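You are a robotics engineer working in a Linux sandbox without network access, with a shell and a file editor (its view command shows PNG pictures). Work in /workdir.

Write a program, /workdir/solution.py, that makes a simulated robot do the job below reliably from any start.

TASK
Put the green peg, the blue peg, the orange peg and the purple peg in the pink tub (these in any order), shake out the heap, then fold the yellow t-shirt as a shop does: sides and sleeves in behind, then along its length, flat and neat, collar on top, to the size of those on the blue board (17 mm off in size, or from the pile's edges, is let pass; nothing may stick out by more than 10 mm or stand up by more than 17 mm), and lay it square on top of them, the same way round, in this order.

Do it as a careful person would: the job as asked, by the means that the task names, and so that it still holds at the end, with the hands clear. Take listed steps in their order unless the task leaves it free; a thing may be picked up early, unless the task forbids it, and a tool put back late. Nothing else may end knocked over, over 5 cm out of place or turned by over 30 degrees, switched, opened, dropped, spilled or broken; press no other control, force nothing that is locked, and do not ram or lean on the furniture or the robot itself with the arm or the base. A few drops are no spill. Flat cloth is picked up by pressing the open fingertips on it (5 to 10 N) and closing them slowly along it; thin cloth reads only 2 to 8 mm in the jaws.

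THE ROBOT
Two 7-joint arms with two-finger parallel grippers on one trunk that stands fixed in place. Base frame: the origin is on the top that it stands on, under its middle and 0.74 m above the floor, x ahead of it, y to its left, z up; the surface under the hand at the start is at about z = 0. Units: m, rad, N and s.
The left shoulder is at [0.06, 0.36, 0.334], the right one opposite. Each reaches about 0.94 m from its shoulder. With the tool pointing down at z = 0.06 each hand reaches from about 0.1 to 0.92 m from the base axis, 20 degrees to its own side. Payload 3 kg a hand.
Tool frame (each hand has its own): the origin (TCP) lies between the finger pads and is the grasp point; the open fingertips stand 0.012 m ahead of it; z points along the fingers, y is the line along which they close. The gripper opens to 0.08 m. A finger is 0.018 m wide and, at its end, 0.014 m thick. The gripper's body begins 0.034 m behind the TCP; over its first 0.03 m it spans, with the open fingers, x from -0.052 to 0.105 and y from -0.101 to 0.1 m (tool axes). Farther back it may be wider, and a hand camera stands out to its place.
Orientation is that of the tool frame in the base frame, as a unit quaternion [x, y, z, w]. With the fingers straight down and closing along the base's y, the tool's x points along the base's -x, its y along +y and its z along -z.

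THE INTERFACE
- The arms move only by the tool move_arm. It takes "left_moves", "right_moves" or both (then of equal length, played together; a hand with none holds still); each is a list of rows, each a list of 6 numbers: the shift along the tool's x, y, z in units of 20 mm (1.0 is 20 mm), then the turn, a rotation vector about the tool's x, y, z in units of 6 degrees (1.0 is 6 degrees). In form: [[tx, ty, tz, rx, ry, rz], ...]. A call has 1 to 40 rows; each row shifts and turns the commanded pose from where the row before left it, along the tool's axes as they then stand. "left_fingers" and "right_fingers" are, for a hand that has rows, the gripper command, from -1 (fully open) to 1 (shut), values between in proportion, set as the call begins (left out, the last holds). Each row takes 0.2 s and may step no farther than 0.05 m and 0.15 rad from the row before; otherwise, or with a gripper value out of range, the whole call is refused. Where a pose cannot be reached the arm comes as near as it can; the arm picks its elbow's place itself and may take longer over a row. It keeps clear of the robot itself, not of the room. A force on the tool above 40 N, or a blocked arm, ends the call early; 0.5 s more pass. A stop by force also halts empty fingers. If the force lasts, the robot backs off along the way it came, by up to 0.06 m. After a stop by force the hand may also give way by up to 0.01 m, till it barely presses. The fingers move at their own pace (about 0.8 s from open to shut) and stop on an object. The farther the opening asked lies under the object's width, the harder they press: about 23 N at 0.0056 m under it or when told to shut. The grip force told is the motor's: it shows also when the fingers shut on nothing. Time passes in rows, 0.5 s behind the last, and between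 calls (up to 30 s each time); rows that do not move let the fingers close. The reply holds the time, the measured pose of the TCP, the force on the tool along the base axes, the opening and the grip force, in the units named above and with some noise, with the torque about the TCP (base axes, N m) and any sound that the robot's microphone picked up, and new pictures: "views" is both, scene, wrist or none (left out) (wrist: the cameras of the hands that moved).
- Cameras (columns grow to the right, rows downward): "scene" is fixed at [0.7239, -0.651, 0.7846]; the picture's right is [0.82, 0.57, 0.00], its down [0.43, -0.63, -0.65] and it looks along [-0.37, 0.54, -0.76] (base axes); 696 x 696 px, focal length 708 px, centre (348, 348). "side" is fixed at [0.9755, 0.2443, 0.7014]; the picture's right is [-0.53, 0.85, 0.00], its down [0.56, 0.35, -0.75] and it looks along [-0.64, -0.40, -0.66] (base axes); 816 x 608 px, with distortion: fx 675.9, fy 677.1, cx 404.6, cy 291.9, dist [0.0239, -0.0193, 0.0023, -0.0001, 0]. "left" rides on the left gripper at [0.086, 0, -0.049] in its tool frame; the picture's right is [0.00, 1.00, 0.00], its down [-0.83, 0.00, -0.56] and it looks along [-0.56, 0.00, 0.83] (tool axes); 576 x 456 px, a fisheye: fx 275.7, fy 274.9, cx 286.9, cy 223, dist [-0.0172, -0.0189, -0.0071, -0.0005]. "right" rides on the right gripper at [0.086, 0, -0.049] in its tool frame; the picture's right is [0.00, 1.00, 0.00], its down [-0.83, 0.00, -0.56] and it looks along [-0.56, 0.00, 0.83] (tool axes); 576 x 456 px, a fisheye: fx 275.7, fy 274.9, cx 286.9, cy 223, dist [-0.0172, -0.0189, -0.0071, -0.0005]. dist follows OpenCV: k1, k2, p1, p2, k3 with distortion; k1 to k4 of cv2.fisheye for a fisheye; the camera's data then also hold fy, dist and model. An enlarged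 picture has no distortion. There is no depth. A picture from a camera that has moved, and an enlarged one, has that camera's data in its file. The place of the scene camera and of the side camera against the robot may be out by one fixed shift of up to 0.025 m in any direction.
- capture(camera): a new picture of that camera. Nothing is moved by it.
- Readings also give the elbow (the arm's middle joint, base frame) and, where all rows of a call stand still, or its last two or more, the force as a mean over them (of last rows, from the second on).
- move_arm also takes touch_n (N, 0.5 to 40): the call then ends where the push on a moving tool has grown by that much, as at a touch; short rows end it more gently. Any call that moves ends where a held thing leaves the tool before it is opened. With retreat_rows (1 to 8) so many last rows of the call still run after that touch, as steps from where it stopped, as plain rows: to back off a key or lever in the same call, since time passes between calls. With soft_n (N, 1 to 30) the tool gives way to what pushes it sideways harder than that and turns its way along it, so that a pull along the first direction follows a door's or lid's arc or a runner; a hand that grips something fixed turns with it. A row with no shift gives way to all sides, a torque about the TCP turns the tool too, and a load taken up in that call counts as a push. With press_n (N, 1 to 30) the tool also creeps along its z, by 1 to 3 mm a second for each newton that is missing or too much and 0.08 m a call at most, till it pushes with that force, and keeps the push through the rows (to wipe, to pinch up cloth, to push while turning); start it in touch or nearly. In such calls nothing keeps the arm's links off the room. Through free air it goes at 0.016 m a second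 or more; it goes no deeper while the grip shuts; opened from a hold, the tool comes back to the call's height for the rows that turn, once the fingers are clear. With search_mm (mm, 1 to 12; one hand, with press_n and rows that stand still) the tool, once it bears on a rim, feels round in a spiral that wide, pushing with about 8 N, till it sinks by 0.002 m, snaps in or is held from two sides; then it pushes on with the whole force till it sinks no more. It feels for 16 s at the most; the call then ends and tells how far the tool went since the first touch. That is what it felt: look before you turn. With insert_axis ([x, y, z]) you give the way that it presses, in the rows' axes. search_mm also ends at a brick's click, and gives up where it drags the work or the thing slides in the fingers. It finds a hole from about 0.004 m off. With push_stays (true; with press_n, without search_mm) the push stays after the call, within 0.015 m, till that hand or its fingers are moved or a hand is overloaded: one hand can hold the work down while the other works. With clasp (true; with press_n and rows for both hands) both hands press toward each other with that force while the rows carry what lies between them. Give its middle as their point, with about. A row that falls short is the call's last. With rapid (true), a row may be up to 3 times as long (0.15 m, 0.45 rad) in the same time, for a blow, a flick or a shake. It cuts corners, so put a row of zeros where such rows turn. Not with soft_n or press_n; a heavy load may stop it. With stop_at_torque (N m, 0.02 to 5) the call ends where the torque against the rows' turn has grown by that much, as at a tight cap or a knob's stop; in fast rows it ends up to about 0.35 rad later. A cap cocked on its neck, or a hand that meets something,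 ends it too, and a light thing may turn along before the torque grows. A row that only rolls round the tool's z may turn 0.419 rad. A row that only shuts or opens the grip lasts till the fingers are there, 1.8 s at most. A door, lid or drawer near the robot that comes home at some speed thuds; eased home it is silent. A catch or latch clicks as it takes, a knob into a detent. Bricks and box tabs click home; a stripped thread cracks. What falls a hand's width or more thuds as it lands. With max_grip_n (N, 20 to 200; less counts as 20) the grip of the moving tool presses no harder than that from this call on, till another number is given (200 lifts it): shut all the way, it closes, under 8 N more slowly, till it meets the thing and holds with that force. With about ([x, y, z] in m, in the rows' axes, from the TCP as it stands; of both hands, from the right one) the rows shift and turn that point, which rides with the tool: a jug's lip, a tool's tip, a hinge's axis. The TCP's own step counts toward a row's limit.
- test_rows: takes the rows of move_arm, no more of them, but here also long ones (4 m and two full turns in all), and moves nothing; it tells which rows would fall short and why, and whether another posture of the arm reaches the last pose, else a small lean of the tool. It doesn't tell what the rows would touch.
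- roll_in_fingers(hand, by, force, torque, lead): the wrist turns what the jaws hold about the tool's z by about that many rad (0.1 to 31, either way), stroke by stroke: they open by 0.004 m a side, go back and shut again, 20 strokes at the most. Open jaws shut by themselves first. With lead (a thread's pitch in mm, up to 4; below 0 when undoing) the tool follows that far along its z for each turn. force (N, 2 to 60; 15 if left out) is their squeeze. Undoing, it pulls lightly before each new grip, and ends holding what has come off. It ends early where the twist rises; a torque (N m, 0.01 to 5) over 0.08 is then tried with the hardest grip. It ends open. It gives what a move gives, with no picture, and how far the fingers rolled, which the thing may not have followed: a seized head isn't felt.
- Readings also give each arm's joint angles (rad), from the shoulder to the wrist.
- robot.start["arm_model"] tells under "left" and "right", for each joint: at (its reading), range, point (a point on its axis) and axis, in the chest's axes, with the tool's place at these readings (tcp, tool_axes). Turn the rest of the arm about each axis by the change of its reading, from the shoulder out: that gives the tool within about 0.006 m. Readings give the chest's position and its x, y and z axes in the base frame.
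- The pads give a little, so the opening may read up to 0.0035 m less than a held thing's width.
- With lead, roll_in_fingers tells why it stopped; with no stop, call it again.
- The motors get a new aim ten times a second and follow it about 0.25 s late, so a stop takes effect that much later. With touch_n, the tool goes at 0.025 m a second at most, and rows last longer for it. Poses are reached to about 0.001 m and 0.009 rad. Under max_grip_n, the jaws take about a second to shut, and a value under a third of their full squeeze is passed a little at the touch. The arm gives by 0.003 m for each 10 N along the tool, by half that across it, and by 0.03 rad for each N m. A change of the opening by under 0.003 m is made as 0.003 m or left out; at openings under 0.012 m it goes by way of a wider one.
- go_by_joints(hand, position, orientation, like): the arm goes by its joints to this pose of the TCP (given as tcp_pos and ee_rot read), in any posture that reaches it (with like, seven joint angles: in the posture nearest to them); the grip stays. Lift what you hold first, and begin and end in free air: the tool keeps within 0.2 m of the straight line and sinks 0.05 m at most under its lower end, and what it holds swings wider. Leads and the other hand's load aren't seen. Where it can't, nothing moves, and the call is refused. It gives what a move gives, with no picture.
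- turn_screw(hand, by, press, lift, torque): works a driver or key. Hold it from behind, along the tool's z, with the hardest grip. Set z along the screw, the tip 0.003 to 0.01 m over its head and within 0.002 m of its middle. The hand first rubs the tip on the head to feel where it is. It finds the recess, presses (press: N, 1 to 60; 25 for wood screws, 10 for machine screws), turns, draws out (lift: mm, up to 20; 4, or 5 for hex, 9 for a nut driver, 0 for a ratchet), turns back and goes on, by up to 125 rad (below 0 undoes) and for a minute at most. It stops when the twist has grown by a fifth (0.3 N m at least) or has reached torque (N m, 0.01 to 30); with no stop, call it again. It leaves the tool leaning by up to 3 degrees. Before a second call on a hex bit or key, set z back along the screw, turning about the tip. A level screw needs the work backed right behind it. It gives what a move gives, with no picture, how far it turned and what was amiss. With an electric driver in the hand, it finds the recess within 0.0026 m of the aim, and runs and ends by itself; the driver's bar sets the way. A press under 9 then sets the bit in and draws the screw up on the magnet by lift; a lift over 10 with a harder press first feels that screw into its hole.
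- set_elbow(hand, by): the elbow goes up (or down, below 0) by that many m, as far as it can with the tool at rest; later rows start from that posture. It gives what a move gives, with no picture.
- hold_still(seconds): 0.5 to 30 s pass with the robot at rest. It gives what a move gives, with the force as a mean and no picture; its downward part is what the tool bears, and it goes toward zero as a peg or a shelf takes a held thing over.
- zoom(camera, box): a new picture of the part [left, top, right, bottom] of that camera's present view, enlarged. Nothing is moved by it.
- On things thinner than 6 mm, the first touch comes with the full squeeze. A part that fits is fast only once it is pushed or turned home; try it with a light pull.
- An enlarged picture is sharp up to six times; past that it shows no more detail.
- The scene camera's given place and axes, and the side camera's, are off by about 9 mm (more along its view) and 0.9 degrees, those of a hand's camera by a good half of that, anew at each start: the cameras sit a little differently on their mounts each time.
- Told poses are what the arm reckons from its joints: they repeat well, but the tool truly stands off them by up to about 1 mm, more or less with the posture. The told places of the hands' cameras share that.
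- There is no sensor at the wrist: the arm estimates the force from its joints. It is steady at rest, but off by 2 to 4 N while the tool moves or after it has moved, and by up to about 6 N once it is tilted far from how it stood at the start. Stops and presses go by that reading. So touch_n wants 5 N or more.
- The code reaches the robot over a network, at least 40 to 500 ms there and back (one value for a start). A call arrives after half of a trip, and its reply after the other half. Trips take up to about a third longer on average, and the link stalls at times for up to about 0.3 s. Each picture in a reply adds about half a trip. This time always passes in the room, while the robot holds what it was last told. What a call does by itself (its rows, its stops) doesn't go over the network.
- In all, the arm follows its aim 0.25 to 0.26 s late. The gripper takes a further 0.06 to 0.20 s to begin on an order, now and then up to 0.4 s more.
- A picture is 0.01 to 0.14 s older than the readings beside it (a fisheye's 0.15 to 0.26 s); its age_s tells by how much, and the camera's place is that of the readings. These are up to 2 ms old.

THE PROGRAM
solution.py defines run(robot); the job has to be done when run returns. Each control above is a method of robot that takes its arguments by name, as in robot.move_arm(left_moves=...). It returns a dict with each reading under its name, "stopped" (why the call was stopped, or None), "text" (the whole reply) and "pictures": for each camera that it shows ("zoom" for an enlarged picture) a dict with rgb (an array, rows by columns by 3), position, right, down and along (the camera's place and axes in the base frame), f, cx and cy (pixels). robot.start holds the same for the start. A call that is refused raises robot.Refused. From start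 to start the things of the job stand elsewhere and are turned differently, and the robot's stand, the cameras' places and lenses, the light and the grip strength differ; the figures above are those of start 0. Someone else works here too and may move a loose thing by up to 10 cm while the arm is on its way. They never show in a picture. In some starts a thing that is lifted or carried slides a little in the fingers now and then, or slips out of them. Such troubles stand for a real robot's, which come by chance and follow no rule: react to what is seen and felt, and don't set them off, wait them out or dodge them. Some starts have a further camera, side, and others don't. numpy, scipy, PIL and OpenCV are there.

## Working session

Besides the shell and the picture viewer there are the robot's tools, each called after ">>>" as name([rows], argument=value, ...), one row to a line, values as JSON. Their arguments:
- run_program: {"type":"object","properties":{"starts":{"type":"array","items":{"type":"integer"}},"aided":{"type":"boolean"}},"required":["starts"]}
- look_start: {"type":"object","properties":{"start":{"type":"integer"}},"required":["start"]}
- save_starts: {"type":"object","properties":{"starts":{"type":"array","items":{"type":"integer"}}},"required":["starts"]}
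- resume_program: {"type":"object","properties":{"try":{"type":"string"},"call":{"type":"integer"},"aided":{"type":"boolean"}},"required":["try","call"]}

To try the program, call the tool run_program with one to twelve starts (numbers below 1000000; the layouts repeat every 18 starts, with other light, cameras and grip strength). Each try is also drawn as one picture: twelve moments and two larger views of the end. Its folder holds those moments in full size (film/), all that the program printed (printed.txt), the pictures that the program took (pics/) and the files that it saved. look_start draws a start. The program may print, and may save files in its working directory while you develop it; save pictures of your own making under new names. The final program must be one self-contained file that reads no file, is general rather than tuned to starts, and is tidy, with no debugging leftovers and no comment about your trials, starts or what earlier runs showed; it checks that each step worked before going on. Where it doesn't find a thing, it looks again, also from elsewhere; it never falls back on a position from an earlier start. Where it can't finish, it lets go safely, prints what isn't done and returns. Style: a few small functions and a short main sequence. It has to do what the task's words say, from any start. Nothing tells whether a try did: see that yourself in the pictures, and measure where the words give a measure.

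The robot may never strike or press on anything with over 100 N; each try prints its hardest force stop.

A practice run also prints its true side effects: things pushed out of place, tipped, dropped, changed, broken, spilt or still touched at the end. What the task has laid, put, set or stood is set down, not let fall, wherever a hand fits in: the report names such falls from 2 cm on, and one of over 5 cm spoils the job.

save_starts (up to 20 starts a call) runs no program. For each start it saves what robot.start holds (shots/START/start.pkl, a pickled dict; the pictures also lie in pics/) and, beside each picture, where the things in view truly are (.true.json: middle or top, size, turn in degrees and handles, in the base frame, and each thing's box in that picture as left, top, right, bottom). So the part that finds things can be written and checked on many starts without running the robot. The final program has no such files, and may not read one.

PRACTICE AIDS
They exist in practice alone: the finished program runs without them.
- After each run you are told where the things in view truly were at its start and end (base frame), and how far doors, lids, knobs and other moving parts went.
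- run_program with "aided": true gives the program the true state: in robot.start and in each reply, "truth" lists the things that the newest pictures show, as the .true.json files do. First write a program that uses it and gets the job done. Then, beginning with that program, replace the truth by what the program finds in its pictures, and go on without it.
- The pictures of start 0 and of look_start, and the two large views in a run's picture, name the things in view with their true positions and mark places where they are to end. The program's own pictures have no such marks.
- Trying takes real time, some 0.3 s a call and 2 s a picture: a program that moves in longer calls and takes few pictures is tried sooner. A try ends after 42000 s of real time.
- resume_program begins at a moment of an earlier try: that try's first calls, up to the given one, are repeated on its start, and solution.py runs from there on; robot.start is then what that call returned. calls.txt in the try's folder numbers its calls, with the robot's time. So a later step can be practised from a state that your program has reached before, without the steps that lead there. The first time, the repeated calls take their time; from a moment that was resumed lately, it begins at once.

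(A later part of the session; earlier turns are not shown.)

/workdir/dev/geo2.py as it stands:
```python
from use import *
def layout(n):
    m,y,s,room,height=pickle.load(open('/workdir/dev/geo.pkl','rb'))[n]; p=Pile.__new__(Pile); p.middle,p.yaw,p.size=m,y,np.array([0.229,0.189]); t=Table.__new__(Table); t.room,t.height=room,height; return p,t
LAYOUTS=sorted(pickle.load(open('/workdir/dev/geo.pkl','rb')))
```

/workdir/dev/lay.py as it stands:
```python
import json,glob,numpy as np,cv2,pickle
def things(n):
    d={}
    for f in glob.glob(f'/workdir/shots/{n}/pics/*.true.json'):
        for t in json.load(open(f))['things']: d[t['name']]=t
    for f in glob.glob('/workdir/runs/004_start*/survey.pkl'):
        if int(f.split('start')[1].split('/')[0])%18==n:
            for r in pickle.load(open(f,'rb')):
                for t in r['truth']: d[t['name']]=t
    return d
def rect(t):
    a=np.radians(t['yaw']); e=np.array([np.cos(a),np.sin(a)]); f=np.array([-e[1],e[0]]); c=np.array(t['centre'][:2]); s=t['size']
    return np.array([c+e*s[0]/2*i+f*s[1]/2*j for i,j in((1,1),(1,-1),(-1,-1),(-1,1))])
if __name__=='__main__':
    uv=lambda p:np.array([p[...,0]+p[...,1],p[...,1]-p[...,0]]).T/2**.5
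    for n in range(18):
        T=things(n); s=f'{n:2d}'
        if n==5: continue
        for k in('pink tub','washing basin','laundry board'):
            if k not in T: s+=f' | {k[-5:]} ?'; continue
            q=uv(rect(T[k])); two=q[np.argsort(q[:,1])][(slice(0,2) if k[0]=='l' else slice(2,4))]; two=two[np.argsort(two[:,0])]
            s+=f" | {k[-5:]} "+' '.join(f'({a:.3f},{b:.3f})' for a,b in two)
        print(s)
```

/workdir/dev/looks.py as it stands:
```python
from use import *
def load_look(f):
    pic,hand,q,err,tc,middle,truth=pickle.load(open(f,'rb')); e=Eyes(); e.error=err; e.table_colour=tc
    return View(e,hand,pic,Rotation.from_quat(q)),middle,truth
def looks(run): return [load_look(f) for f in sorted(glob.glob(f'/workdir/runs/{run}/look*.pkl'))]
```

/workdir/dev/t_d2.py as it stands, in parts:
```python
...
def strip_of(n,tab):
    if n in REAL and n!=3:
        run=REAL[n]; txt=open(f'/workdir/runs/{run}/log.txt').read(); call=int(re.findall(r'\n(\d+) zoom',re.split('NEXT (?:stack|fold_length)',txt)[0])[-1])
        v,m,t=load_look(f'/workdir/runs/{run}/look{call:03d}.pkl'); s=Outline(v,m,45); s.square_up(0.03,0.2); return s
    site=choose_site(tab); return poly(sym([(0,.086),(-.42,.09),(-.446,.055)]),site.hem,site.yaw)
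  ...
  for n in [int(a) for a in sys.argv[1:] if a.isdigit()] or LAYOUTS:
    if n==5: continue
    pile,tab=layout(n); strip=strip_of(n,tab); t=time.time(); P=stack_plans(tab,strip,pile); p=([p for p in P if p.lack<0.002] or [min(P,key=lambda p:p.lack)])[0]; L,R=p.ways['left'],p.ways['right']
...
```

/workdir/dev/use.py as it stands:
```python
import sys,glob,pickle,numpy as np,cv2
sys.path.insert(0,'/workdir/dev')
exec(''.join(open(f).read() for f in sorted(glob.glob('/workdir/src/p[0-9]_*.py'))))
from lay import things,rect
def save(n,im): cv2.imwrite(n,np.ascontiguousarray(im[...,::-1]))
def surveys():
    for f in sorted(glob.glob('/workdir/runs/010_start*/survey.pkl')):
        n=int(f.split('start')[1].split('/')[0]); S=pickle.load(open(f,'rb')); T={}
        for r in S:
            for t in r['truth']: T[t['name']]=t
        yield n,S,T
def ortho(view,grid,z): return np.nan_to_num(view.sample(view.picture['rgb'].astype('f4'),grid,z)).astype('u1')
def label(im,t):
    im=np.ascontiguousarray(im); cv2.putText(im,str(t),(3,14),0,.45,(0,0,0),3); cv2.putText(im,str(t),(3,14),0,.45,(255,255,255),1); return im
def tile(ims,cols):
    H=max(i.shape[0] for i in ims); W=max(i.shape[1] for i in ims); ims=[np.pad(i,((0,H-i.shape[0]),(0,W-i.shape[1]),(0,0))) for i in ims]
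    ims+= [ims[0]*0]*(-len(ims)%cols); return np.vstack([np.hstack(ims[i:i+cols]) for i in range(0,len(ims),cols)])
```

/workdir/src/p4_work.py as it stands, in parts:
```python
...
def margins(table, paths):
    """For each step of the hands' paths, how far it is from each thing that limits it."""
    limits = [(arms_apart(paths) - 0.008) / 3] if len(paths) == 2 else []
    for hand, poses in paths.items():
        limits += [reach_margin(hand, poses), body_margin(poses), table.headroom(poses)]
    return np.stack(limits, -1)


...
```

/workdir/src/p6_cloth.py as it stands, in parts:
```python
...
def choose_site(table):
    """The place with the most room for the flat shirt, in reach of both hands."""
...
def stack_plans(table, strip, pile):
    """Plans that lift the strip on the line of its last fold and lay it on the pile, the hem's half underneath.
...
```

View /workdir/dev/v/c.jpg

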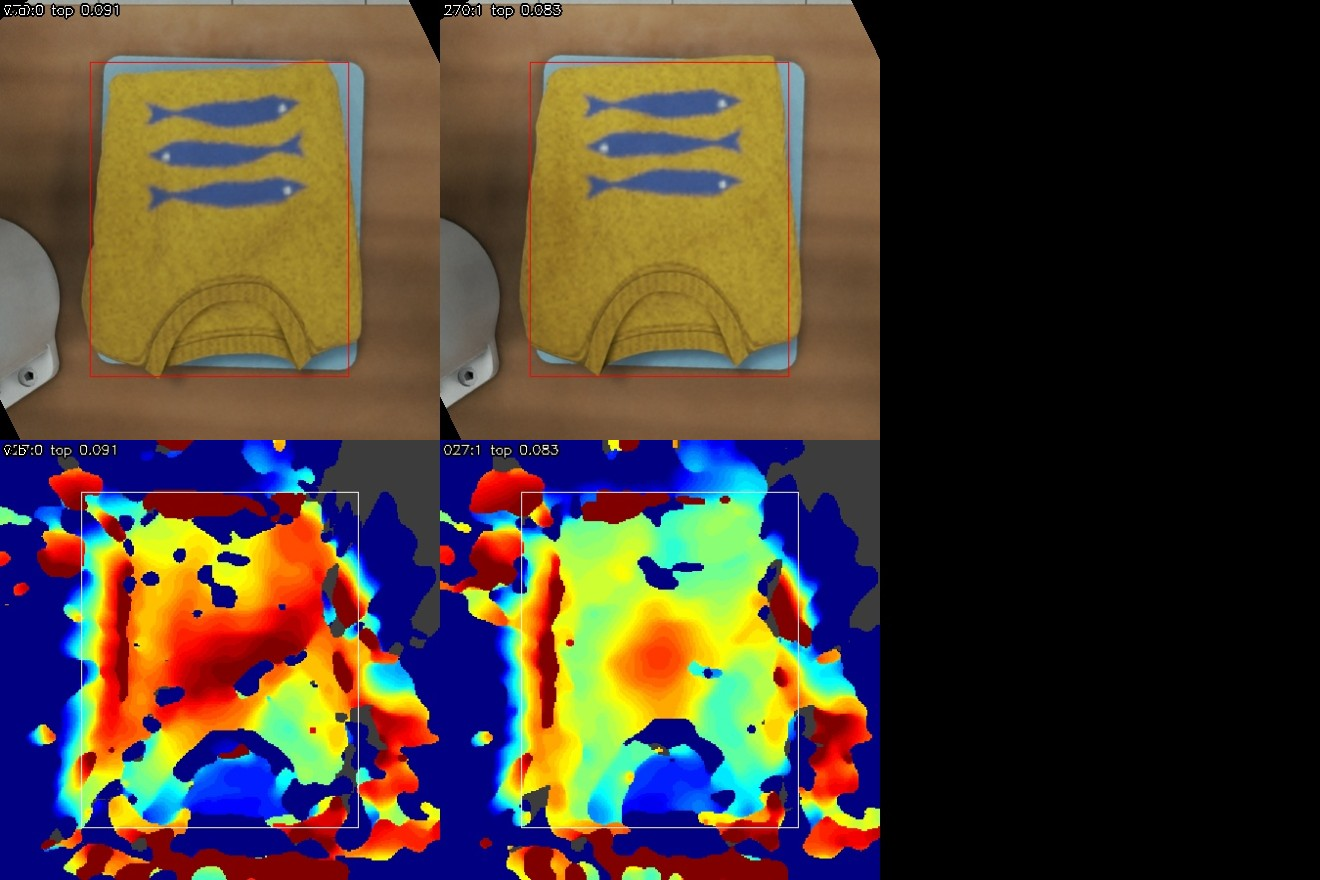

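```bash
cd /workdir && cp -r src dev/src_v9
cd dev; export OMP_NUM_THREADS=1; sed -i 's/    if n==5: continue//' t_d2.py; python3 t_d2.py 5; python3 - <<'E'
from geo2 import *
from t_d2 import *
np.set_printoptions(suppress=True,linewidth=200,precision=3)
pile,tab=layout(5); print(pile.middle,pile.yaw,choose_site(tab)); strip=strip_of(5,tab); P=stack_plans(tab,strip,pile); print([(round(p.lack,3),round(p.cost)) for p in P]); p=P[0]
print(np.c_[p.ways['left'],p.ways['right'],margins(tab,p.ways)[:,[0,1,4]]])
im=np.dstack([(tab.room>0)*120+ (tab.height>0.004)*100]*3).astype('u1')[::-1,::-1]; save('v/a.jpg',im)
E
ls ../shots/5/pics; ls ../runs | grep -E "start(5|23|113|149|167)$"
```

```text
 5 lack 0.106 cost 38907 t  3 Rreach 40/43 Lo p0 -41 mid 8 31(0/-9/-30) 31(0/-9/-30) 31(0/-9/-30) 21(0/-20/-8) 17(3/-24/10) 12(3/-29/24)  Ro 25 37/-2 33/2 33/12
[0.543 0.567] -17.68438720703125 Site(hem=array([0.626, 0.189]), yaw=-10, middle=array([0.409, 0.227]))
[(np.float64(0.106), 38906), (np.float64(0.106), 38907), (np.float64(0.106), 39327), (np.float64(0.106), 39420), (np.float64(0.106), 39988), (np.float64(0.106), 40045), (np.float64(0.106), 40464), (np.float64(0.106), 40536)]
[[   0.416    0.27     0.1    -99.98    40.248    0.04     0.373    0.027    0.16    80.     -34.235    0.002    0.002    0.102    0.105]
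 [   0.416    0.27     0.013  -99.995   41.835    0.       0.373    0.027    0.16    79.999  -34.923   -0.      -0.001    0.131    0.104]
 [   0.416    0.27     0.022  -99.999   -0.548    0.001    0.373    0.027    0.16    80.     -32.223    0.       0.041    0.07     0.107]
 [   0.416    0.27     0.022  -99.995   -4.964    0.017    0.396    0.155    0.1     80.     -33.373    0.001   -0.001    0.071    0.224]
 [   0.416    0.27     0.022  -99.992   -8.736    0.022    0.396    0.155    0.013   80.     -25.024   -0.003   -0.002    0.073    0.213]
 [   0.416    0.27     0.06   -99.999   -1.263    0.003    0.396    0.155    0.06    80.     -40.233    0.002    0.004    0.059    0.231]
 [   0.416    0.27     0.2   -100.       9.999    0.       0.396    0.155    0.2     80.     -60.001    0.       0.006    0.065    0.18 ]
 [   0.424    0.287    0.308 -100.      10.     -15.       0.394    0.145    0.303   80.     -60.      -0.       0.016    0.166    0.18 ]
 [   0.453    0.47     0.308 -103.842   10.     -22.5      0.411    0.331    0.303   76.157  -60.003   -0.001    0.018    0.19     0.142]
 [   0.481    0.652    0.307 -107.684   10.     -30.       0.427    0.517    0.303   70.086  -65.372   -2.648    0.012    0.152   -0.026]
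 [   0.481    0.652    0.267 -107.684   10.     -30.       0.427    0.517    0.263   70.09   -62.627   -2.651    0.014    0.156   -0.028]
 [   0.523    0.639    0.217 -107.684   10.     -30.       0.47     0.503    0.213   69.929  -59.853   -2.871    0.016    0.164   -0.038]
 [   0.564    0.622    0.167 -107.699   22.01   -27.979    0.514    0.491    0.164   65.778  -57.836    2.296    0.007    0.183   -0.054]
 [   0.605    0.606    0.116 -106.131   27.207  -26.507    0.558    0.479    0.115   62.382  -56.444    7.128    0.001    0.156   -0.075]
 [   0.642    0.592    0.081 -105.187   29.685  -22.949    0.597    0.469    0.082   59.169  -58.064   13.155    0.       0.133   -0.095]
 [   0.68     0.58     0.081 -105.098   28.762  -22.744    0.635    0.457    0.082   58.334  -58.416   12.308    0.       0.098   -0.106]
 [   0.68     0.58     0.17  -105.156   29.97   -23.401    0.635    0.457    0.171   56.825  -61.527   11.016   -0.       0.101   -0.088]]
000_left.json
000_left.png
000_left.true.json
000_right.json
000_right.png
000_right.true.json
000_scene.json
000_scene.png
000_scene.true.json
000_side.json
000_side.png
000_side.true.json
004_start23
010_start113
012_start149
013_start167
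014_start167
015_start167
017_start167
```

View /workdir/shots/5/pics/000_scene.png

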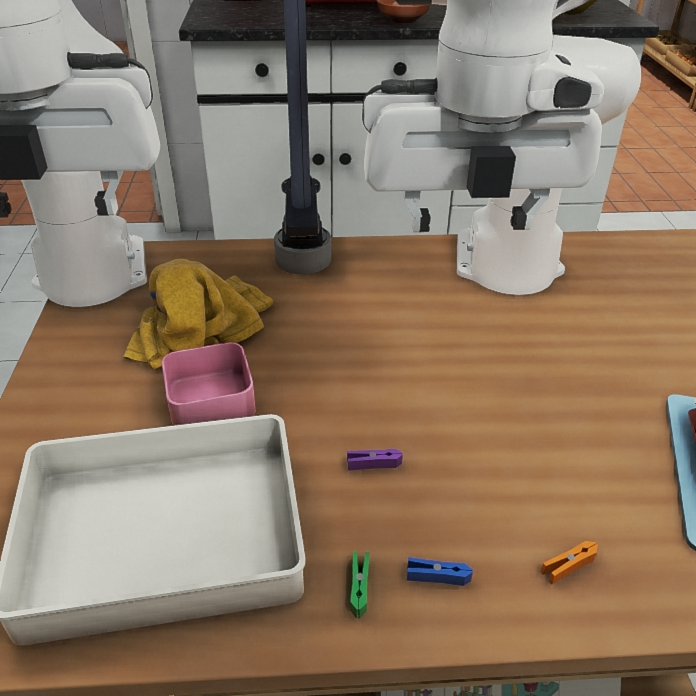

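View /workdir/dev/v/a.jpg

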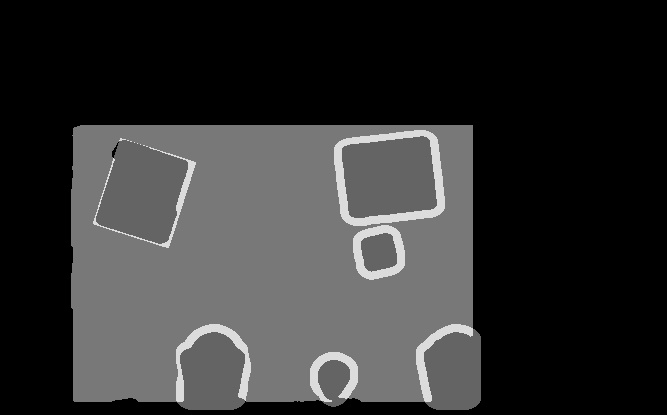

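```bash
cd /workdir/dev && cat x4.py | head -60; python3 lay.py 2>/dev/null | sed -n 1,40p | cut -c1-260 | grep -n "^ *5 " ; python3 -c "
from lay import things
for k,t in things(5).items(): print(k,{a:b for a,b in t.items() if a in('centre','size','yaw')})"
```

```text
VARIANTS = {}
def MAIN(robot):
    work = Work(robot); arms = work.arms; DEV['shots'] = False; rng = np.random.default_rng(START); out = []; raw = robot.r
    def rand_pose(h, xy, z, yaw, lean):
        R = Rotation.from_rotvec(lean * np.sqrt(rng.random()) * np.r_[heading(rng.uniform(0, 360)), 0], degrees=True) * Rotation.from_euler('Z', yaw, degrees=True)
        return unwound(h, pose_at(xy, z, *R.as_euler('ZYX', degrees=True)))
    def test(ways, n):
        lead = interpolate({h: [arms.pose(h), raised(w[0], 0.3), w[0]] for h, w in ways.items()}, 0.3, 0.8); k = len(lead['left'])
        paths = {h: np.vstack([lead[h], w[1:]])[:40] for h, w in ways.items()}
        try: text = raw.test_rows(**arms.rows(paths))['text']
        except raw.Refused as e: text = 'REFUSED ' + str(e)
        out.append((n, k, paths, text))
    home = {'left': pose_at((0.46, 0.26), 0.3, -45), 'right': pose_at((0.46, -0.26), 0.3, 45)}
    arms.travel({h: unwound(h, p) for h, p in home.items()})
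    t0 = time.time(); mode = START % 6
    while time.time() - t0 < 500:
        if mode < 4:
            c = np.array([rng.uniform(0.38, 0.55), rng.uniform(-0.15, 0.15)]); d = rng.uniform(40, 150); z = rng.uniform(0.05, 0.3)
            yl, yr = (d + rng.choice([0, 180, 0, 180, 90, -90]) + rng.normal(0, 20) for _ in 'ab'); lean = rng.choice([15, 35, 55])
            L = rand_pose('left', c + 0.08 * heading(d), z, yl, lean); R = rand_pose('right', c, z + rng.normal(0, 0.01), yr, lean)
            r = np.arange(0.36, -0.06, -0.006); P = {'left': np.tile(L, (len(r), 1)), 'right': R - np.c_[r[:, None] * heading(d), np.zeros((len(r), 4))]}
            a = arms_apart(P); i = np.argmax(a < 0.04); P = part(P, i, i + 22)
            if a.min() > 0.04 or min(reach_margin(h, P[h]).min() for h in HANDS) < 0.01 or body_margin(P['right']).min() < 0.02: continue
            test(P, ('apart', 0))
        elif mode == 4:
            d = rng.uniform(-80, 40); r = np.arange(0.24, 0.06, -0.006); z = rng.uniform(0.07, 0.3)
            R = Rotation.from_rotvec(rng.uniform(30, 75) * np.r_[heading(d + 90 + rng.normal(0, 25)), 0], degrees=True) * Rotation.from_euler('Z', d + rng.uniform(-100, 100), degrees=True)
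            L = np.array([unwound('left', pose_at(SHOULDER['left'][:2] + q * heading(d), z, *R.as_euler('ZYX', degrees=True))) for q in r])
            if reach_margin('left', L[:20]).min() < 0: continue
            test({'left': L, 'right': np.tile(arms.pose('right') + [0, -0.2, 0, 0, 0, 0], (len(r), 1))}, ('base', 0))
        else:
            h = rng.choice(HANDS); d = rng.uniform(-75, 50) if h == 'right' else rng.uniform(-50, 60); r = np.arange(0.27, 0.05, -0.007); p = rand_pose(h, 0.27 * heading(d), rng.uniform(0.02, 0.4), rng.uniform(0, 360), 40)
            Q = np.array([pose_at(q * heading(d), *p[2:]) for q in r]); o = HANDS[h == 'left']
            if reach_margin(h, Q[:24]).min() < 0.005: continue
            test({h: Q, o: np.tile(arms.pose(o) + [0, 0.2 * SIDES[o], 0, 0, 0, 0], (len(r), 1))}, ('mast', h))
    pickle.dump(out, open('oracle.pkl', 'wb')); print(len(out))
green peg {'centre': [0.662, 0.051, 0.009], 'size': [0.068, 0.018, 0.017], 'yaw': -7.0}
tub {'size': [0.104, 0.104], 'yaw': 103.0}
blue peg {'centre': [0.653, 0.137, 0.009], 'size': [0.068, 0.018, 0.017], 'yaw': 80.0}
orange peg {'centre': [0.647, 0.281, 0.009], 'size': [0.068, 0.018, 0.017], 'yaw': 115.0}
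purple peg {'centre': [0.489, 0.083, 0.009], 'size': [0.068, 0.018, 0.017], 'yaw': 91.0}
yellow t-shirt {'centre': [0.194, -0.167, 0.032]}
washing basin {'centre': [0.584, -0.163, 0.03], 'size': [0.29, 0.22, 0.06], 'yaw': 97.0}
pink tub {'centre': [0.366, -0.13, 0.028], 'size': [0.11, 0.11, 0.055], 'yaw': 103.0}
```

```bash
cd /workdir; wc -l src/*.py; cat src/p6_cloth.py
```

```text
  302 src/p1_core.py
  140 src/p2_eyes.py
   97 src/p3_things.py
  161 src/p4_work.py
  115 src/p5_pegs.py
  412 src/p6_cloth.py
 1227 total


# ---------------------------------------------------------------- seeing the shirt

K = dict(e1=0.014, e2=0.0, flare=0.008, w_hem=-0.016, w_sh=-0.013, gap=0.05, len_gap=0.055, length=-0.004, p0=-45, twist=35, out_l=0.022, out_r=0.007, ahead_r=-0.005, rolls=(30, -30),
         inset=0.045, lay_z=0.021, start=-0.095, end=0.078, loose=0.04, p0r=32, twist_r=28)


class Outline:
    """The shirt as it lies, measured along an axis from collar to hem and across it to the left."""

    def __init__(self, view, middle, yaw, z=0.005):
        grid = grid_about(middle, 0.34, yaw)
        yellow = view.shows(grid, z, "yellow")
        found = blobs(opened(yellow == 1, 1), 1500)
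        if not found:
            raise Trouble("the shirt isn't in sight")
        cloth = ndimage.binary_fill_holes(closed(found[0], 3))
        rim = cv2.dilate(np.pad(cloth, 2).astype("u1"), disc(2)) > 0
        self.whole = not np.isnan(np.pad(yellow, 2, constant_values=np.nan)[rim]).any()
        self.front_up = (opened(view.shows(grid, z, "blue", "board") == 1, 1) & cloth).sum() * CELL ** 2 > 0.001
        self.points = grid[cloth]
        self.middle = self.points.mean(0)
        self.turn_to(yaw)

    def turn_to(self, yaw):
        self.yaw, self.axes = yaw, heading(np.array([yaw, yaw + 90]))
        self.along, self.across = self.axes @ self.points.T

    def place(self, along, across):
        return np.array([along, across]) @ self.axes

    def ends(self, across, width=0.012):
        """Where the cloth begins and ends along the axis, on a line beside it."""
        band = self.along[abs(self.across - across) < width / 2]
        if len(band) == 0:
            raise Trouble("the shirt isn't as it was laid")
        return np.array([band.min(), band.max()])

    def sides(self, first, last):
        """The right and left edges at each centimetre between two distances from the hem."""
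        hem = np.percentile(self.along, 99.5)
        bands = [self.across[abs(hem - self.along - station) < 0.003] for station in np.arange(first, last, 0.01)]
        if min(map(len, bands)) == 0:
            raise Trouble("the shirt isn't as it was laid")
        return np.array([[band.min(), band.max()] for band in bands])

    def square_up(self, first, last, weights=(0.5, 0.5)):
        """Turn the axis along the side edges between two distances from the hem; gives the edges."""
        for _ in range(2):
            edge = self.sides(first, last) @ weights
            self.turn_to(self.yaw - np.degrees(np.arctan(np.polyfit(np.arange(len(edge)) * 0.01, edge, 1)[0])))
        return np.median(self.sides(first, last), 0)

    def hem(self, yaw):
        """The right and left corners of a square end that faces about toward yaw, or None."""
        for _ in range(3):
            right, left = (self.points[np.argmax(self.points @ heading(yaw + turn))] for turn in (-45, 45))
            span, yaw = norm(left - right), bearing(left - right) - 90
        along, across = heading(np.array([yaw, yaw + 90])) @ (self.points - (left + right) / 2).T
        end = (along > -0.07) & (along < -0.01)
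        filled = (end & (abs(across) < span / 2 - 0.01)).sum() * CELL ** 2 / (0.06 * (span - 0.02))
        square = filled > 0.9 and along.max() < 0.025 and abs(across[end]).max() < span / 2 + 0.03
        return (right, left) if square and 0.14 < span < 0.345 else None

    def tip(self, yaw, radius=0.035):
        """The middle of the cloth round its farthest point in a direction."""
        farthest = self.points[np.argmax(self.points @ heading(yaw))]
        return self.points[norm(self.points - farthest) < radius].mean(0)

    def long_axis(self):
        """The bearing of the shirt's long axis, toward the left arm."""
        yaw = bearing(np.linalg.eigh(np.cov(self.points.T))[1][:, 1])
        return near(yaw, bearing(SHOULDER["left"][:2] - self.middle) + 10)


def see_shirt(work, middle, yaw):
    """The shirt's outline from right over it; looks all over the table if it isn't near the middle given."""
    for _ in range(4):
        try:
            shirt = Outline(work.look(middle), middle, yaw)
            if shirt.whole and norm(shirt.middle - middle) < 0.12:
                return shirt
            middle = shirt.middle
        except Trouble:
            middle = shirt_place(work.survey(SURVEY[2::-1]))
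    raise Trouble("the shirt isn't in full view")


def see_pile(work):
    work.pile = Pile([work.look(work.pile.middle, 0.2, 0.42)], work.pile)
    return work.pile


def shirt_place(views):
    found = blobs(covered(views, TABLE, 0.02, "yellow"), 1000)
    if not found:
        raise Trouble("the shirt isn't in sight")
    return TABLE[found[0]].mean(0)


# ---------------------------------------------------------------- handling cloth

PINCH_Z = 0.0125
PINCH = {1: (2, 0.04, 20)}


def check_hold(arms, hands):
    if not all(arms.holds(hand) and arms.opening(hand) < 0.03 for hand in hands):
        raise Trouble("the cloth isn't in the fingers")


def pinching(point, yaw, pitch=0.0, roll=0.0):
    """Waypoints over a point of the cloth and on it."""
    return [pose_at(point, z, yaw, pitch, roll) for z in (0.1, PINCH_Z)]


def nip(arms, poses, gap, thickness):
    """Press the open fingertips on the cloth and shut them; again, wider and harder, if layers are missed."""
    for hand, pose in poses.items():
        pitch = np.radians(pose[4])
        stiffer = np.interp(norm(pose[:2] - SHOULDER[hand][:2]), [0.3, 0.5], [0.001, 0])
        pose[2] += 0.012 * (np.cos(pitch) - 1) + 0.009 * abs(np.sin(pitch)) + stiffer
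    arms.follow({hand: [raised(pose, pose[2] + rise) for rise in (0.03, 0.012, 0.005, 0.002, 0)] for hand, pose in poses.items()})
    arms.shut(poses, max_grip_n=25)
    for more in (1, 2):
        thin = {hand: pose for hand, pose in poses.items() if arms.opening(hand) < thickness}
        if thin:
            arms.follow({hand: [pose] * 4 + [raised(pose, pose[2] - 0.001 * more)]
                         for hand, pose in thin.items()}, opening=gap + 0.008 * more)
            arms.shut(thin)
    check_hold(arms, poses)


def pinch(work, plans, gap, thickness=0.0006):
    """Pinch the cloth as the first fit plan begins; gives the rest of its ways."""
    ways = work.approach(plans, gap)
    nip(work.arms, {hand: way[1].copy() for hand, way in ways.items()}, gap, thickness)
    return part(ways, 2)


def leaning(yaw, toward, lean):
    """Yaw, pitch and roll of a hand whose body leans toward a bearing."""
    return np.r_[yaw, lean * heading(yaw - toward)]


def laying(end, travel, drop, yaw, z, lean=25.0, stroke=0.045):
    """Waypoints that lay cloth which hangs by drop so that the fingers finish at end, stroke it, and rise."""
    way = [pose_at(end - heading(travel) * (h - z), h, yaw) for h in np.linspace(drop, 0.06, 3 if drop > 0.2 else 2)]
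    beyond, tilt = end + stroke * heading(travel), leaning(yaw, travel, lean)
    return way + [pose_at(end, z, *tilt), pose_at(beyond, z, *tilt), pose_at(beyond, 0.12, yaw)]


def lay_down(arms, ways, opening=0.016):
    """Follow the ways to the third last waypoint, open there, and stroke the held edge flat on the way out."""
    arms.follow(part(ways, 0, -2), step=0.04)
    arms.follow({hand: [way[-3]] * 2 + [*np.linspace(way[-3], way[-2], 5), way[-2] + [0, 0, 0.03, 0, 0, 0], way[-1]]
                 for hand, way in ways.items()}, opening=opening)


def shake(arms, yaw):
    """Flick what hangs between the hands to and fro."""
    offsets = [np.r_[out * heading(yaw), up, 0, 0, 0] for out, up in
               ((0.055, 0.045), (-0.045, 0), (0.055, 0.045), (-0.045, 0), (0.035, 0.04), (0, 0), (0, 0))]
    arms.play({hand: arms.pose(hand) + offsets for hand in HANDS}, rapid=True)
    check_hold(arms, HANDS)


# ---------------------------------------------------------------- shaking out

Site = namedtuple("Site", "hem yaw middle")
# A t-shirt's rough outline, from the middle of its hem, and where the hands will work on it.
SHIRT = np.array([[along, side * across] for side in (1, -1) for along, across in
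                  [(0, 0), (0, 0.08), (0, 0.156), (-0.06, 0.156), (-0.12, 0.156), (-0.18, 0.156), (-0.27, 0.2),
                   (-0.33, 0.2), (-0.39, 0.125), (-0.44, 0.055), (-0.15, 0.06), (-0.3, 0.08)]])
STANCES = [((-0.44, 0.14, 0.5), (-0.44, -0.14, 0.5)), ((0, 0.14, 0.02), (0, -0.14, 0.02)),
           ((0, 0.09, 0.02), (-0.395, 0.09, 0.02)), ((0, -0.09, 0.02), (-0.395, -0.09, 0.02))]


def choose_site(table):
    """The place with the most room for the flat shirt, in reach of both hands."""
    hems, best = TABLE[::3, ::3][table.room[::3, ::3] > 0.01], []
    for yaw in range(-10, 91, 5):
        axes = heading(np.array([yaw, yaw + 90]))
        score = table.read(table.room, hems[:, None] + SHIRT @ axes).min(1).clip(None, 0.06)
        top = np.argsort(-score)[:400]
        for stance in STANCES:
            poses = {hand: np.c_[hems[top] + place[:2] @ axes, np.tile([place[2], 0, 0, 0], (len(top), 1))]
                     for hand, place in zip(HANDS, np.array(stance))}
            for hand, pose in poses.items():
                pose[:, 3] = bearing(pose[:, :2] - SHOULDER[hand][:2]) + WRIST_MIDDLE[hand]
                score[top] = np.min([score[top], reach_margin(hand, pose) + 0.03, norm(pose[:, :2]) - 0.15], 0)
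            score[top] = np.minimum(score[top], arms_apart(poses) + 0.03)
        best.append((score[top].max(), yaw, hems[top[score[top].argmax()]]))
    _, yaw, hem = max(best, key=lambda entry: entry[0])
    return Site(hem, yaw, hem - 0.22 * heading(yaw))


def pull_out(work, heap, site):
    """Draw the heap's end toward the left hand; gives where the heap's middle then lies."""
    yaw = heap.long_axis()
    tip, tail = heap.tip(yaw), heap.tip(yaw + 180)
    ends = grid_about(tip, 0.3, cell=0.01).reshape(-1, 2)
    ends = ends[(abs(norm(ends - tip) - 0.24) < 0.02) & (norm(ends - tail) > min(0.35, norm(tip - tail) + 0.2))]
    score = [work.table.read(work.table.room, tip + (ends - tip) * share) - 0.05 for share in (0.5, 0.75, 1)]
    for hand in HANDS:
        out = norm(ends - SHOULDER[hand][:2])
        score += [0.76 - out, out - 0.27]
    end = ends[np.argmax(np.min(score, 0))]
    drawn = yaw + wrap(bearing(end - heap.middle) - yaw)
    way = [*pinching(tip, yaw), pose_at(tip, 0.06, yaw), pose_at((tip + end) / 2, 0.12, (yaw + drawn) / 2),
           *laying(end, drawn, 0.06, drawn, 0.024, 0, 0.03)[1:]]
    lay_down(work.arms, pinch(work, either_hand(work.table, way, PINCH), 0.05), 0.04)
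    return (end + tail) / 2


def two_ends(shirt):
    """For each hand, the end of the shirt on its side."""
    return {hand: shirt.tip(shirt.long_axis() + 90 - 90 * side) for hand, side in SIDES.items()}


def spread(work, drawn, site):
    """Lift the shirt by its two ends, stretch it, shake it, and lay it down toward the robot."""
    arms, ways, (along, across) = work.arms, {}, heading(np.array([site.yaw, site.yaw + 90]))
    start, yaw = site.yaw + 90 + wrap(drawn.long_axis() - site.yaw - 90), site.yaw + 90
    for (hand, side), tip in zip(SIDES.items(), two_ends(drawn).values()):
        held = site.hem - 0.13 * along + side * 0.165 * across
        ways[hand] = [*pinching(tip, start), pose_at(tip, 0.2, start),
                      pose_at(0.7 * tip + 0.3 * held, 0.42, 0.7 * start + 0.3 * yaw), pose_at(held, 0.42 - 0.015 * side, yaw),
                      *(pose_at(site.hem + out * along + side * wide * across, z, yaw) for out, wide, z in
                        ((0, 0.23, 0.33 - 0.015 * side), (-0.17, 0.21, 0.17), (-0.33, 0.17, 0.04), (-0.33, 0.17, 0.04), (-0.33, 0.17, 0.13)))]
    ways = pinch(work, fitted(work.table, ways, PINCH), 0.05)
    arms.follow(part(ways, 0, 3))
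    check_hold(arms, HANDS)
    arms.follow({hand: [way[2] + np.r_[SIDES[hand] * 0.05 * across, 0, 0, 0, 0]] for hand, way in ways.items()})
    arms.follow({hand: [way[2] + np.r_[SIDES[hand] * 0.085 * across, 0, 0, 0, 0]] for hand, way in ways.items()}, step=0.01, touch_n=5)
    span = (arms.pose("left") - arms.pose("right"))[:2] @ across - 0.015
    for hand, way in ways.items():
        out = SIDES[hand] * (way[2:, :2] - site.hem) @ across
        way[2:, :2] += np.outer(SIDES[hand] * (np.minimum(np.r_[span, out[1:]], span / 2) - out), across)
    arms.follow(part(ways, 2, 3))
    shake(arms, site.yaw)
    lay_down(arms, part(ways, 3), 0.05)
    return site.middle + 0.03 * along


def lay_flat(work, shirt, site):
    """Lift the shirt by its hem's corners, shake it, and lay it out with the collar toward the robot."""
    arms, ways, grips = work.arms, {}, {}
    right, left = shirt.hem(site.yaw)
    shirt.turn_to(site.yaw + wrap(bearing(left - right) - 90 - site.yaw))
    for (hand, side), corner in zip(SIDES.items(), (left, right)):
        across = corner @ shirt.axes[1] - side * 0.016
        grips[hand] = shirt.place(shirt.ends(across)[1] - 0.005, across)
    span, along = norm(grips["left"] - grips["right"]) - 0.003, heading(site.yaw)
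    for hand, side in SIDES.items():
        end = site.hem + side * heading(site.yaw + 90) * span / 2 - 0.026 * along
        ways[hand] = [*pinching(grips[hand], shirt.yaw + 90), pose_at(grips[hand] - 0.12 * shirt.axes[0], 0.25, shirt.yaw + 90),
                      pose_at(end - 0.3 * along, 0.5, site.yaw + 90), *laying(end, site.yaw, 0.47, site.yaw + 90, 0.023)]
    ways = pinch(work, fitted(work.table, ways, PINCH), 0.045)
    arms.follow(part(ways, 0, 2))
    shake(arms, site.yaw)
    lay_down(arms, part(ways, 2))
    return site.middle


# ---------------------------------------------------------------- folding

def side_plans(table, shirt, side, at_hem, at_shoulder, beyond):
    """Plans that lift the shirt on a line along it, so that its side hangs, and lay it back with the side underneath.

    The line is laid a little beyond where it lay, which draws the body taut."""
    grips = {"left": shirt.place(shirt.ends(at_hem)[1] - 0.014, at_hem),
             "right": shirt.place(shirt.ends(at_shoulder)[0] + 0.02, at_shoulder)}
    out = side * shirt.axes[1]
    return fitted(table, {hand: [*pinching(grip, shirt.yaw), pose_at(grip - 0.015 * out, 0.06, shirt.yaw),
                                 *laying(grip + beyond * out, shirt.yaw + 90 * side, 0.16, shirt.yaw, 0.026)]
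                          for hand, grip in grips.items()}, PINCH)


def fold_first_side(work, shirt, site):
    """Fold the side that has more room, and draw the shirt that way if the other side needs it."""
    middle, half, options = shirt.square_up(0.03, 0.2).mean(), work.pile.size[1] / 2 - 0.007, []
    for shift, side in itertools.product((0, 0.015, 0.03), (1, -1)):
        first = side_plans(work.table, shirt, side, middle + side * (half - K["flare"]), middle + side * half, K["e1"] + shift)
        moved = copy.copy(shirt)
        moved.points = shirt.points + side * (shift + 0.015) * shirt.axes[1]
        moved.turn_to(shirt.yaw)
        line = middle + side * (shift + 0.015 - half)
        options.append((max(first[0].lack, side_plans(work.table, moved, -side, line, line, K["e2"])[0].lack), first))
        if options[-1][0] < 0.002:
            break
    lay_down(work.arms, pinch(work, min(options, key=lambda option: round(option[0], 3))[1], K["gap"], 0.0029))
    return shirt.middle


def fold_second_side(work, shirt, site):
    """Fold the side whose sleeve still shows, to the width of the pile."""
    body, chest = np.median(shirt.sides(0.03, 0.2), 0), shirt.sides(0.27, 0.35)
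    side = 1 if chest[:, 1].max() - body[1] > body[0] - chest[:, 0].min() else -1
    done = (1 - side) // 2
    shirt.square_up(0.01, 0.39, np.eye(2)[done])
    at_hem, at_shoulder = (np.median(shirt.sides(first, first + 0.06)[:, done]) for first in (0.02, 0.33))
    plans = side_plans(work.table, shirt, side, at_hem + side * (work.pile.size[1] + K["w_hem"]), at_shoulder + side * (work.pile.size[1] + K["w_sh"]), K["e2"])
    lay_down(work.arms, pinch(work, plans, K["gap"], 0.0029))
    return shirt.middle


def stack_plans(table, strip, pile):
    """Plans that lift the strip on the line of its last fold and lay it on the pile, the hem's half underneath.

    The sides stay tucked in only if each hand turns outward after its pinch. Over the pile the left hand has to lean
    inward, away from its arm's base, so it pinches first and leaning farther in still."""
    strip.square_up(0.03, 0.38)
    line = np.percentile(strip.along, 0.02) + pile.size[0] + K["length"]
    from_hem = np.percentile(strip.along, 99.5) - line
    edges = np.median(strip.sides(from_hem - 0.02, from_hem + 0.02), 0)
    middle, yaw = np.median(strip.sides(from_hem, from_hem + 0.17).mean(1)), strip.yaw + wrap(pile.yaw - strip.yaw)
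    laid = [(K["start"], 0.245), *np.linspace((K["start"], 0.205), (K["end"] - 0.04, 0.055), 4),
            (K["end"], K["lay_z"]), (K["end"] + 0.04, K["lay_z"]), (K["end"] + 0.04, 0.11)]

    def way(hand, across, lean, twist, roll, out, ahead=0):
        side, grip, hang = SIDES[hand], strip.place(line, across), lean + twist
        aside = grip - 0.13 * strip.axes[1]
        start = {"left": [(grip, 0.1, lean), (grip, PINCH_Z, lean), *[(grip, 0.022, max(lean, 0))] * 3],
                 "right": [*[(aside, 0.16, lean)] * 3, (grip, 0.1, lean), (grip, PINCH_Z, lean)]}[hand]
        poses = [pose_at(point, z, strip.yaw - 90 * side, -tilt)
                 for point, z, tilt in [*start, (grip, 0.06, start[-1][2] + 7 * (lean > 0)), (grip, 0.2, max(hang, -10))]]
        tips = [pose_at(grip + out * strip.axes[1], pile.top + 0.245, strip.yaw - 90 * side, -hang, -side * roll / 2)]
        for (along, z), share in zip(laid, (1, 1, 1, 0.6, 0.3, 0, 0, 0)):
            tips.append(pose_at(pile.middle + [along + ahead * (1 - share), across + out - middle] @ heading(np.array([yaw, yaw + 90])), pile.top + z, yaw - 90 * side,
                                -share * hang - (1 - share) * min(hang, lean + 5), -side * (share * roll + (1 - share) * 25)))
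        tips = np.array([tips[0], np.mean(tips[:2], 0), *tips[1:]])
        tips[:, :3] -= rotation(tips).apply([0, 0, 0.012]) + 0.008 * rotation(tips).apply([0, 0, 1]) * [1, 1, 0]
        return [*poses, *tips]

    firm = {1: ((2, 0.06), (1, 0.03), (20, 0.03)), 4: ((0.3, 2), (0.03, 0.2), (0.3, 20)), 6: (0.2, (0.03, 0.2), 0.05),
            **{index: (0.2, (hold, 0.1), K["loose"]) for index, hold in zip(range(7, 13), (0.3, 0.3, 0.3, 0.3, 0.3, 0.1))}}
    return sorted((plan for roll in K["rolls"] for plan in fitted(table, {
        "left": way("left", edges[1] - K["inset"], K["p0"], K["twist"], roll, K["out_l"]),
        "right": way("right", edges[0] + 0.015, K["p0r"], K["twist_r"], 0, K["out_r"], K["ahead_r"])}, firm, 0.002)), key=lambda plan: plan.cost)


def stack(work, strip, site):
    """Fold the strip along its length onto the pile."""
    arms, gap = work.arms, K["len_gap"]
    ways = work.approach(stack_plans(work.table, strip, see_pile(work)), gap)
    nip(arms, {"left": ways["left"][1].copy()}, gap, 0.004)
    arms.follow(part(ways, 2, 4))
    nip(arms, {"right": ways["right"][4].copy()}, gap, 0.004)
    lay_down(arms, part(ways, 5), 0.02)
    return work.pile.middle


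def next_step(shirt, site):
    """What the shirt needs next, going by how it lies."""
    hem = shirt.hem(site.yaw)
    if hem and shirt.front_up and abs(wrap(bearing(hem[1] - hem[0]) - 90 - site.yaw)) < 25:
        length, width = np.ptp(shirt.along), np.ptp(shirt.square_up(0.03, 0.17))
        for shortest, narrowest, widest, step in ((0.415, 0.29, 0.34, fold_first_side), (0.415, 0.215, 0.28, fold_second_side),
                                                  (0.415, 0.15, 0.215, stack)):
            if 0 < length - shortest < 0.075 and narrowest < width <= widest:
                return step
    if hem and norm(hem[1] - hem[0]) > 0.265:
        return lay_flat
    ends = two_ends(shirt)
    in_reach = all(norm(end - SHOULDER[hand][:2]) < 0.82 for hand, end in ends.items())
    return spread if in_reach and norm(ends["left"] - ends["right"]) > 0.27 else pull_out


def faults(work):
    """What is amiss with the shirt as it lies on the pile."""
    pile = work.pile
    shirt = Outline(work.look(pile.middle, 0.2, 0.42), pile.middle, pile.yaw, pile.top + 0.016)
    edges = np.percentile([shirt.along, shirt.across], [0.02, 99.98], 1) - shirt.axes @ pile.middle
    size, off = abs(edges[1] - edges[0] - pile.size).max(), abs(edges - np.outer([-0.5, 0.5], pile.size)).max()
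    return [text for text, amiss in ((f"the shirt is {1000 * size:.0f} mm off the size of the others", size > 0.017),
                                     (f"the shirt lies {1000 * off:.0f} mm off the pile's edges", off > 0.017),
                                     ("the shirt's front isn't on top", not shirt.front_up)) if amiss]


def fold_shirt(work, views):
    """Look at the shirt and do what it needs next, till it is on the pile; gives what is amiss."""
    work.pile = Pile(views)
    work.arms.table = Table(views, work.pile)
    site, middle = choose_site(work.table), shirt_place(views)
    see_pile(work)
    for _ in range(K.get("rounds", 12)):
        try:
            shirt = see_shirt(work, middle, site.yaw)
            step = next_step(shirt, site)
            middle = step(work, shirt, site)
            if step is stack:
                return faults(work)
        except Trouble as trouble:
            print(f"Looking again: {trouble}.")
            work.let_go()
    return ["the shirt isn't folded and on the pile"]


def run(robot):
    work, undone = Work(robot), []
    try:
        views, left_out = put_pegs_away(work)
        undone += [f"the {colour} peg isn't in the tub" for colour in left_out]
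        undone += fold_shirt(work, views)
    except (Trouble, robot.Refused) as trouble:
        undone.append(f"the job was broken off: {trouble}")
        work.let_go()
    with suppress(Trouble):
        work.go({})
    print("Not done: " + "; ".join(undone) + "." if undone else "Done.")
```

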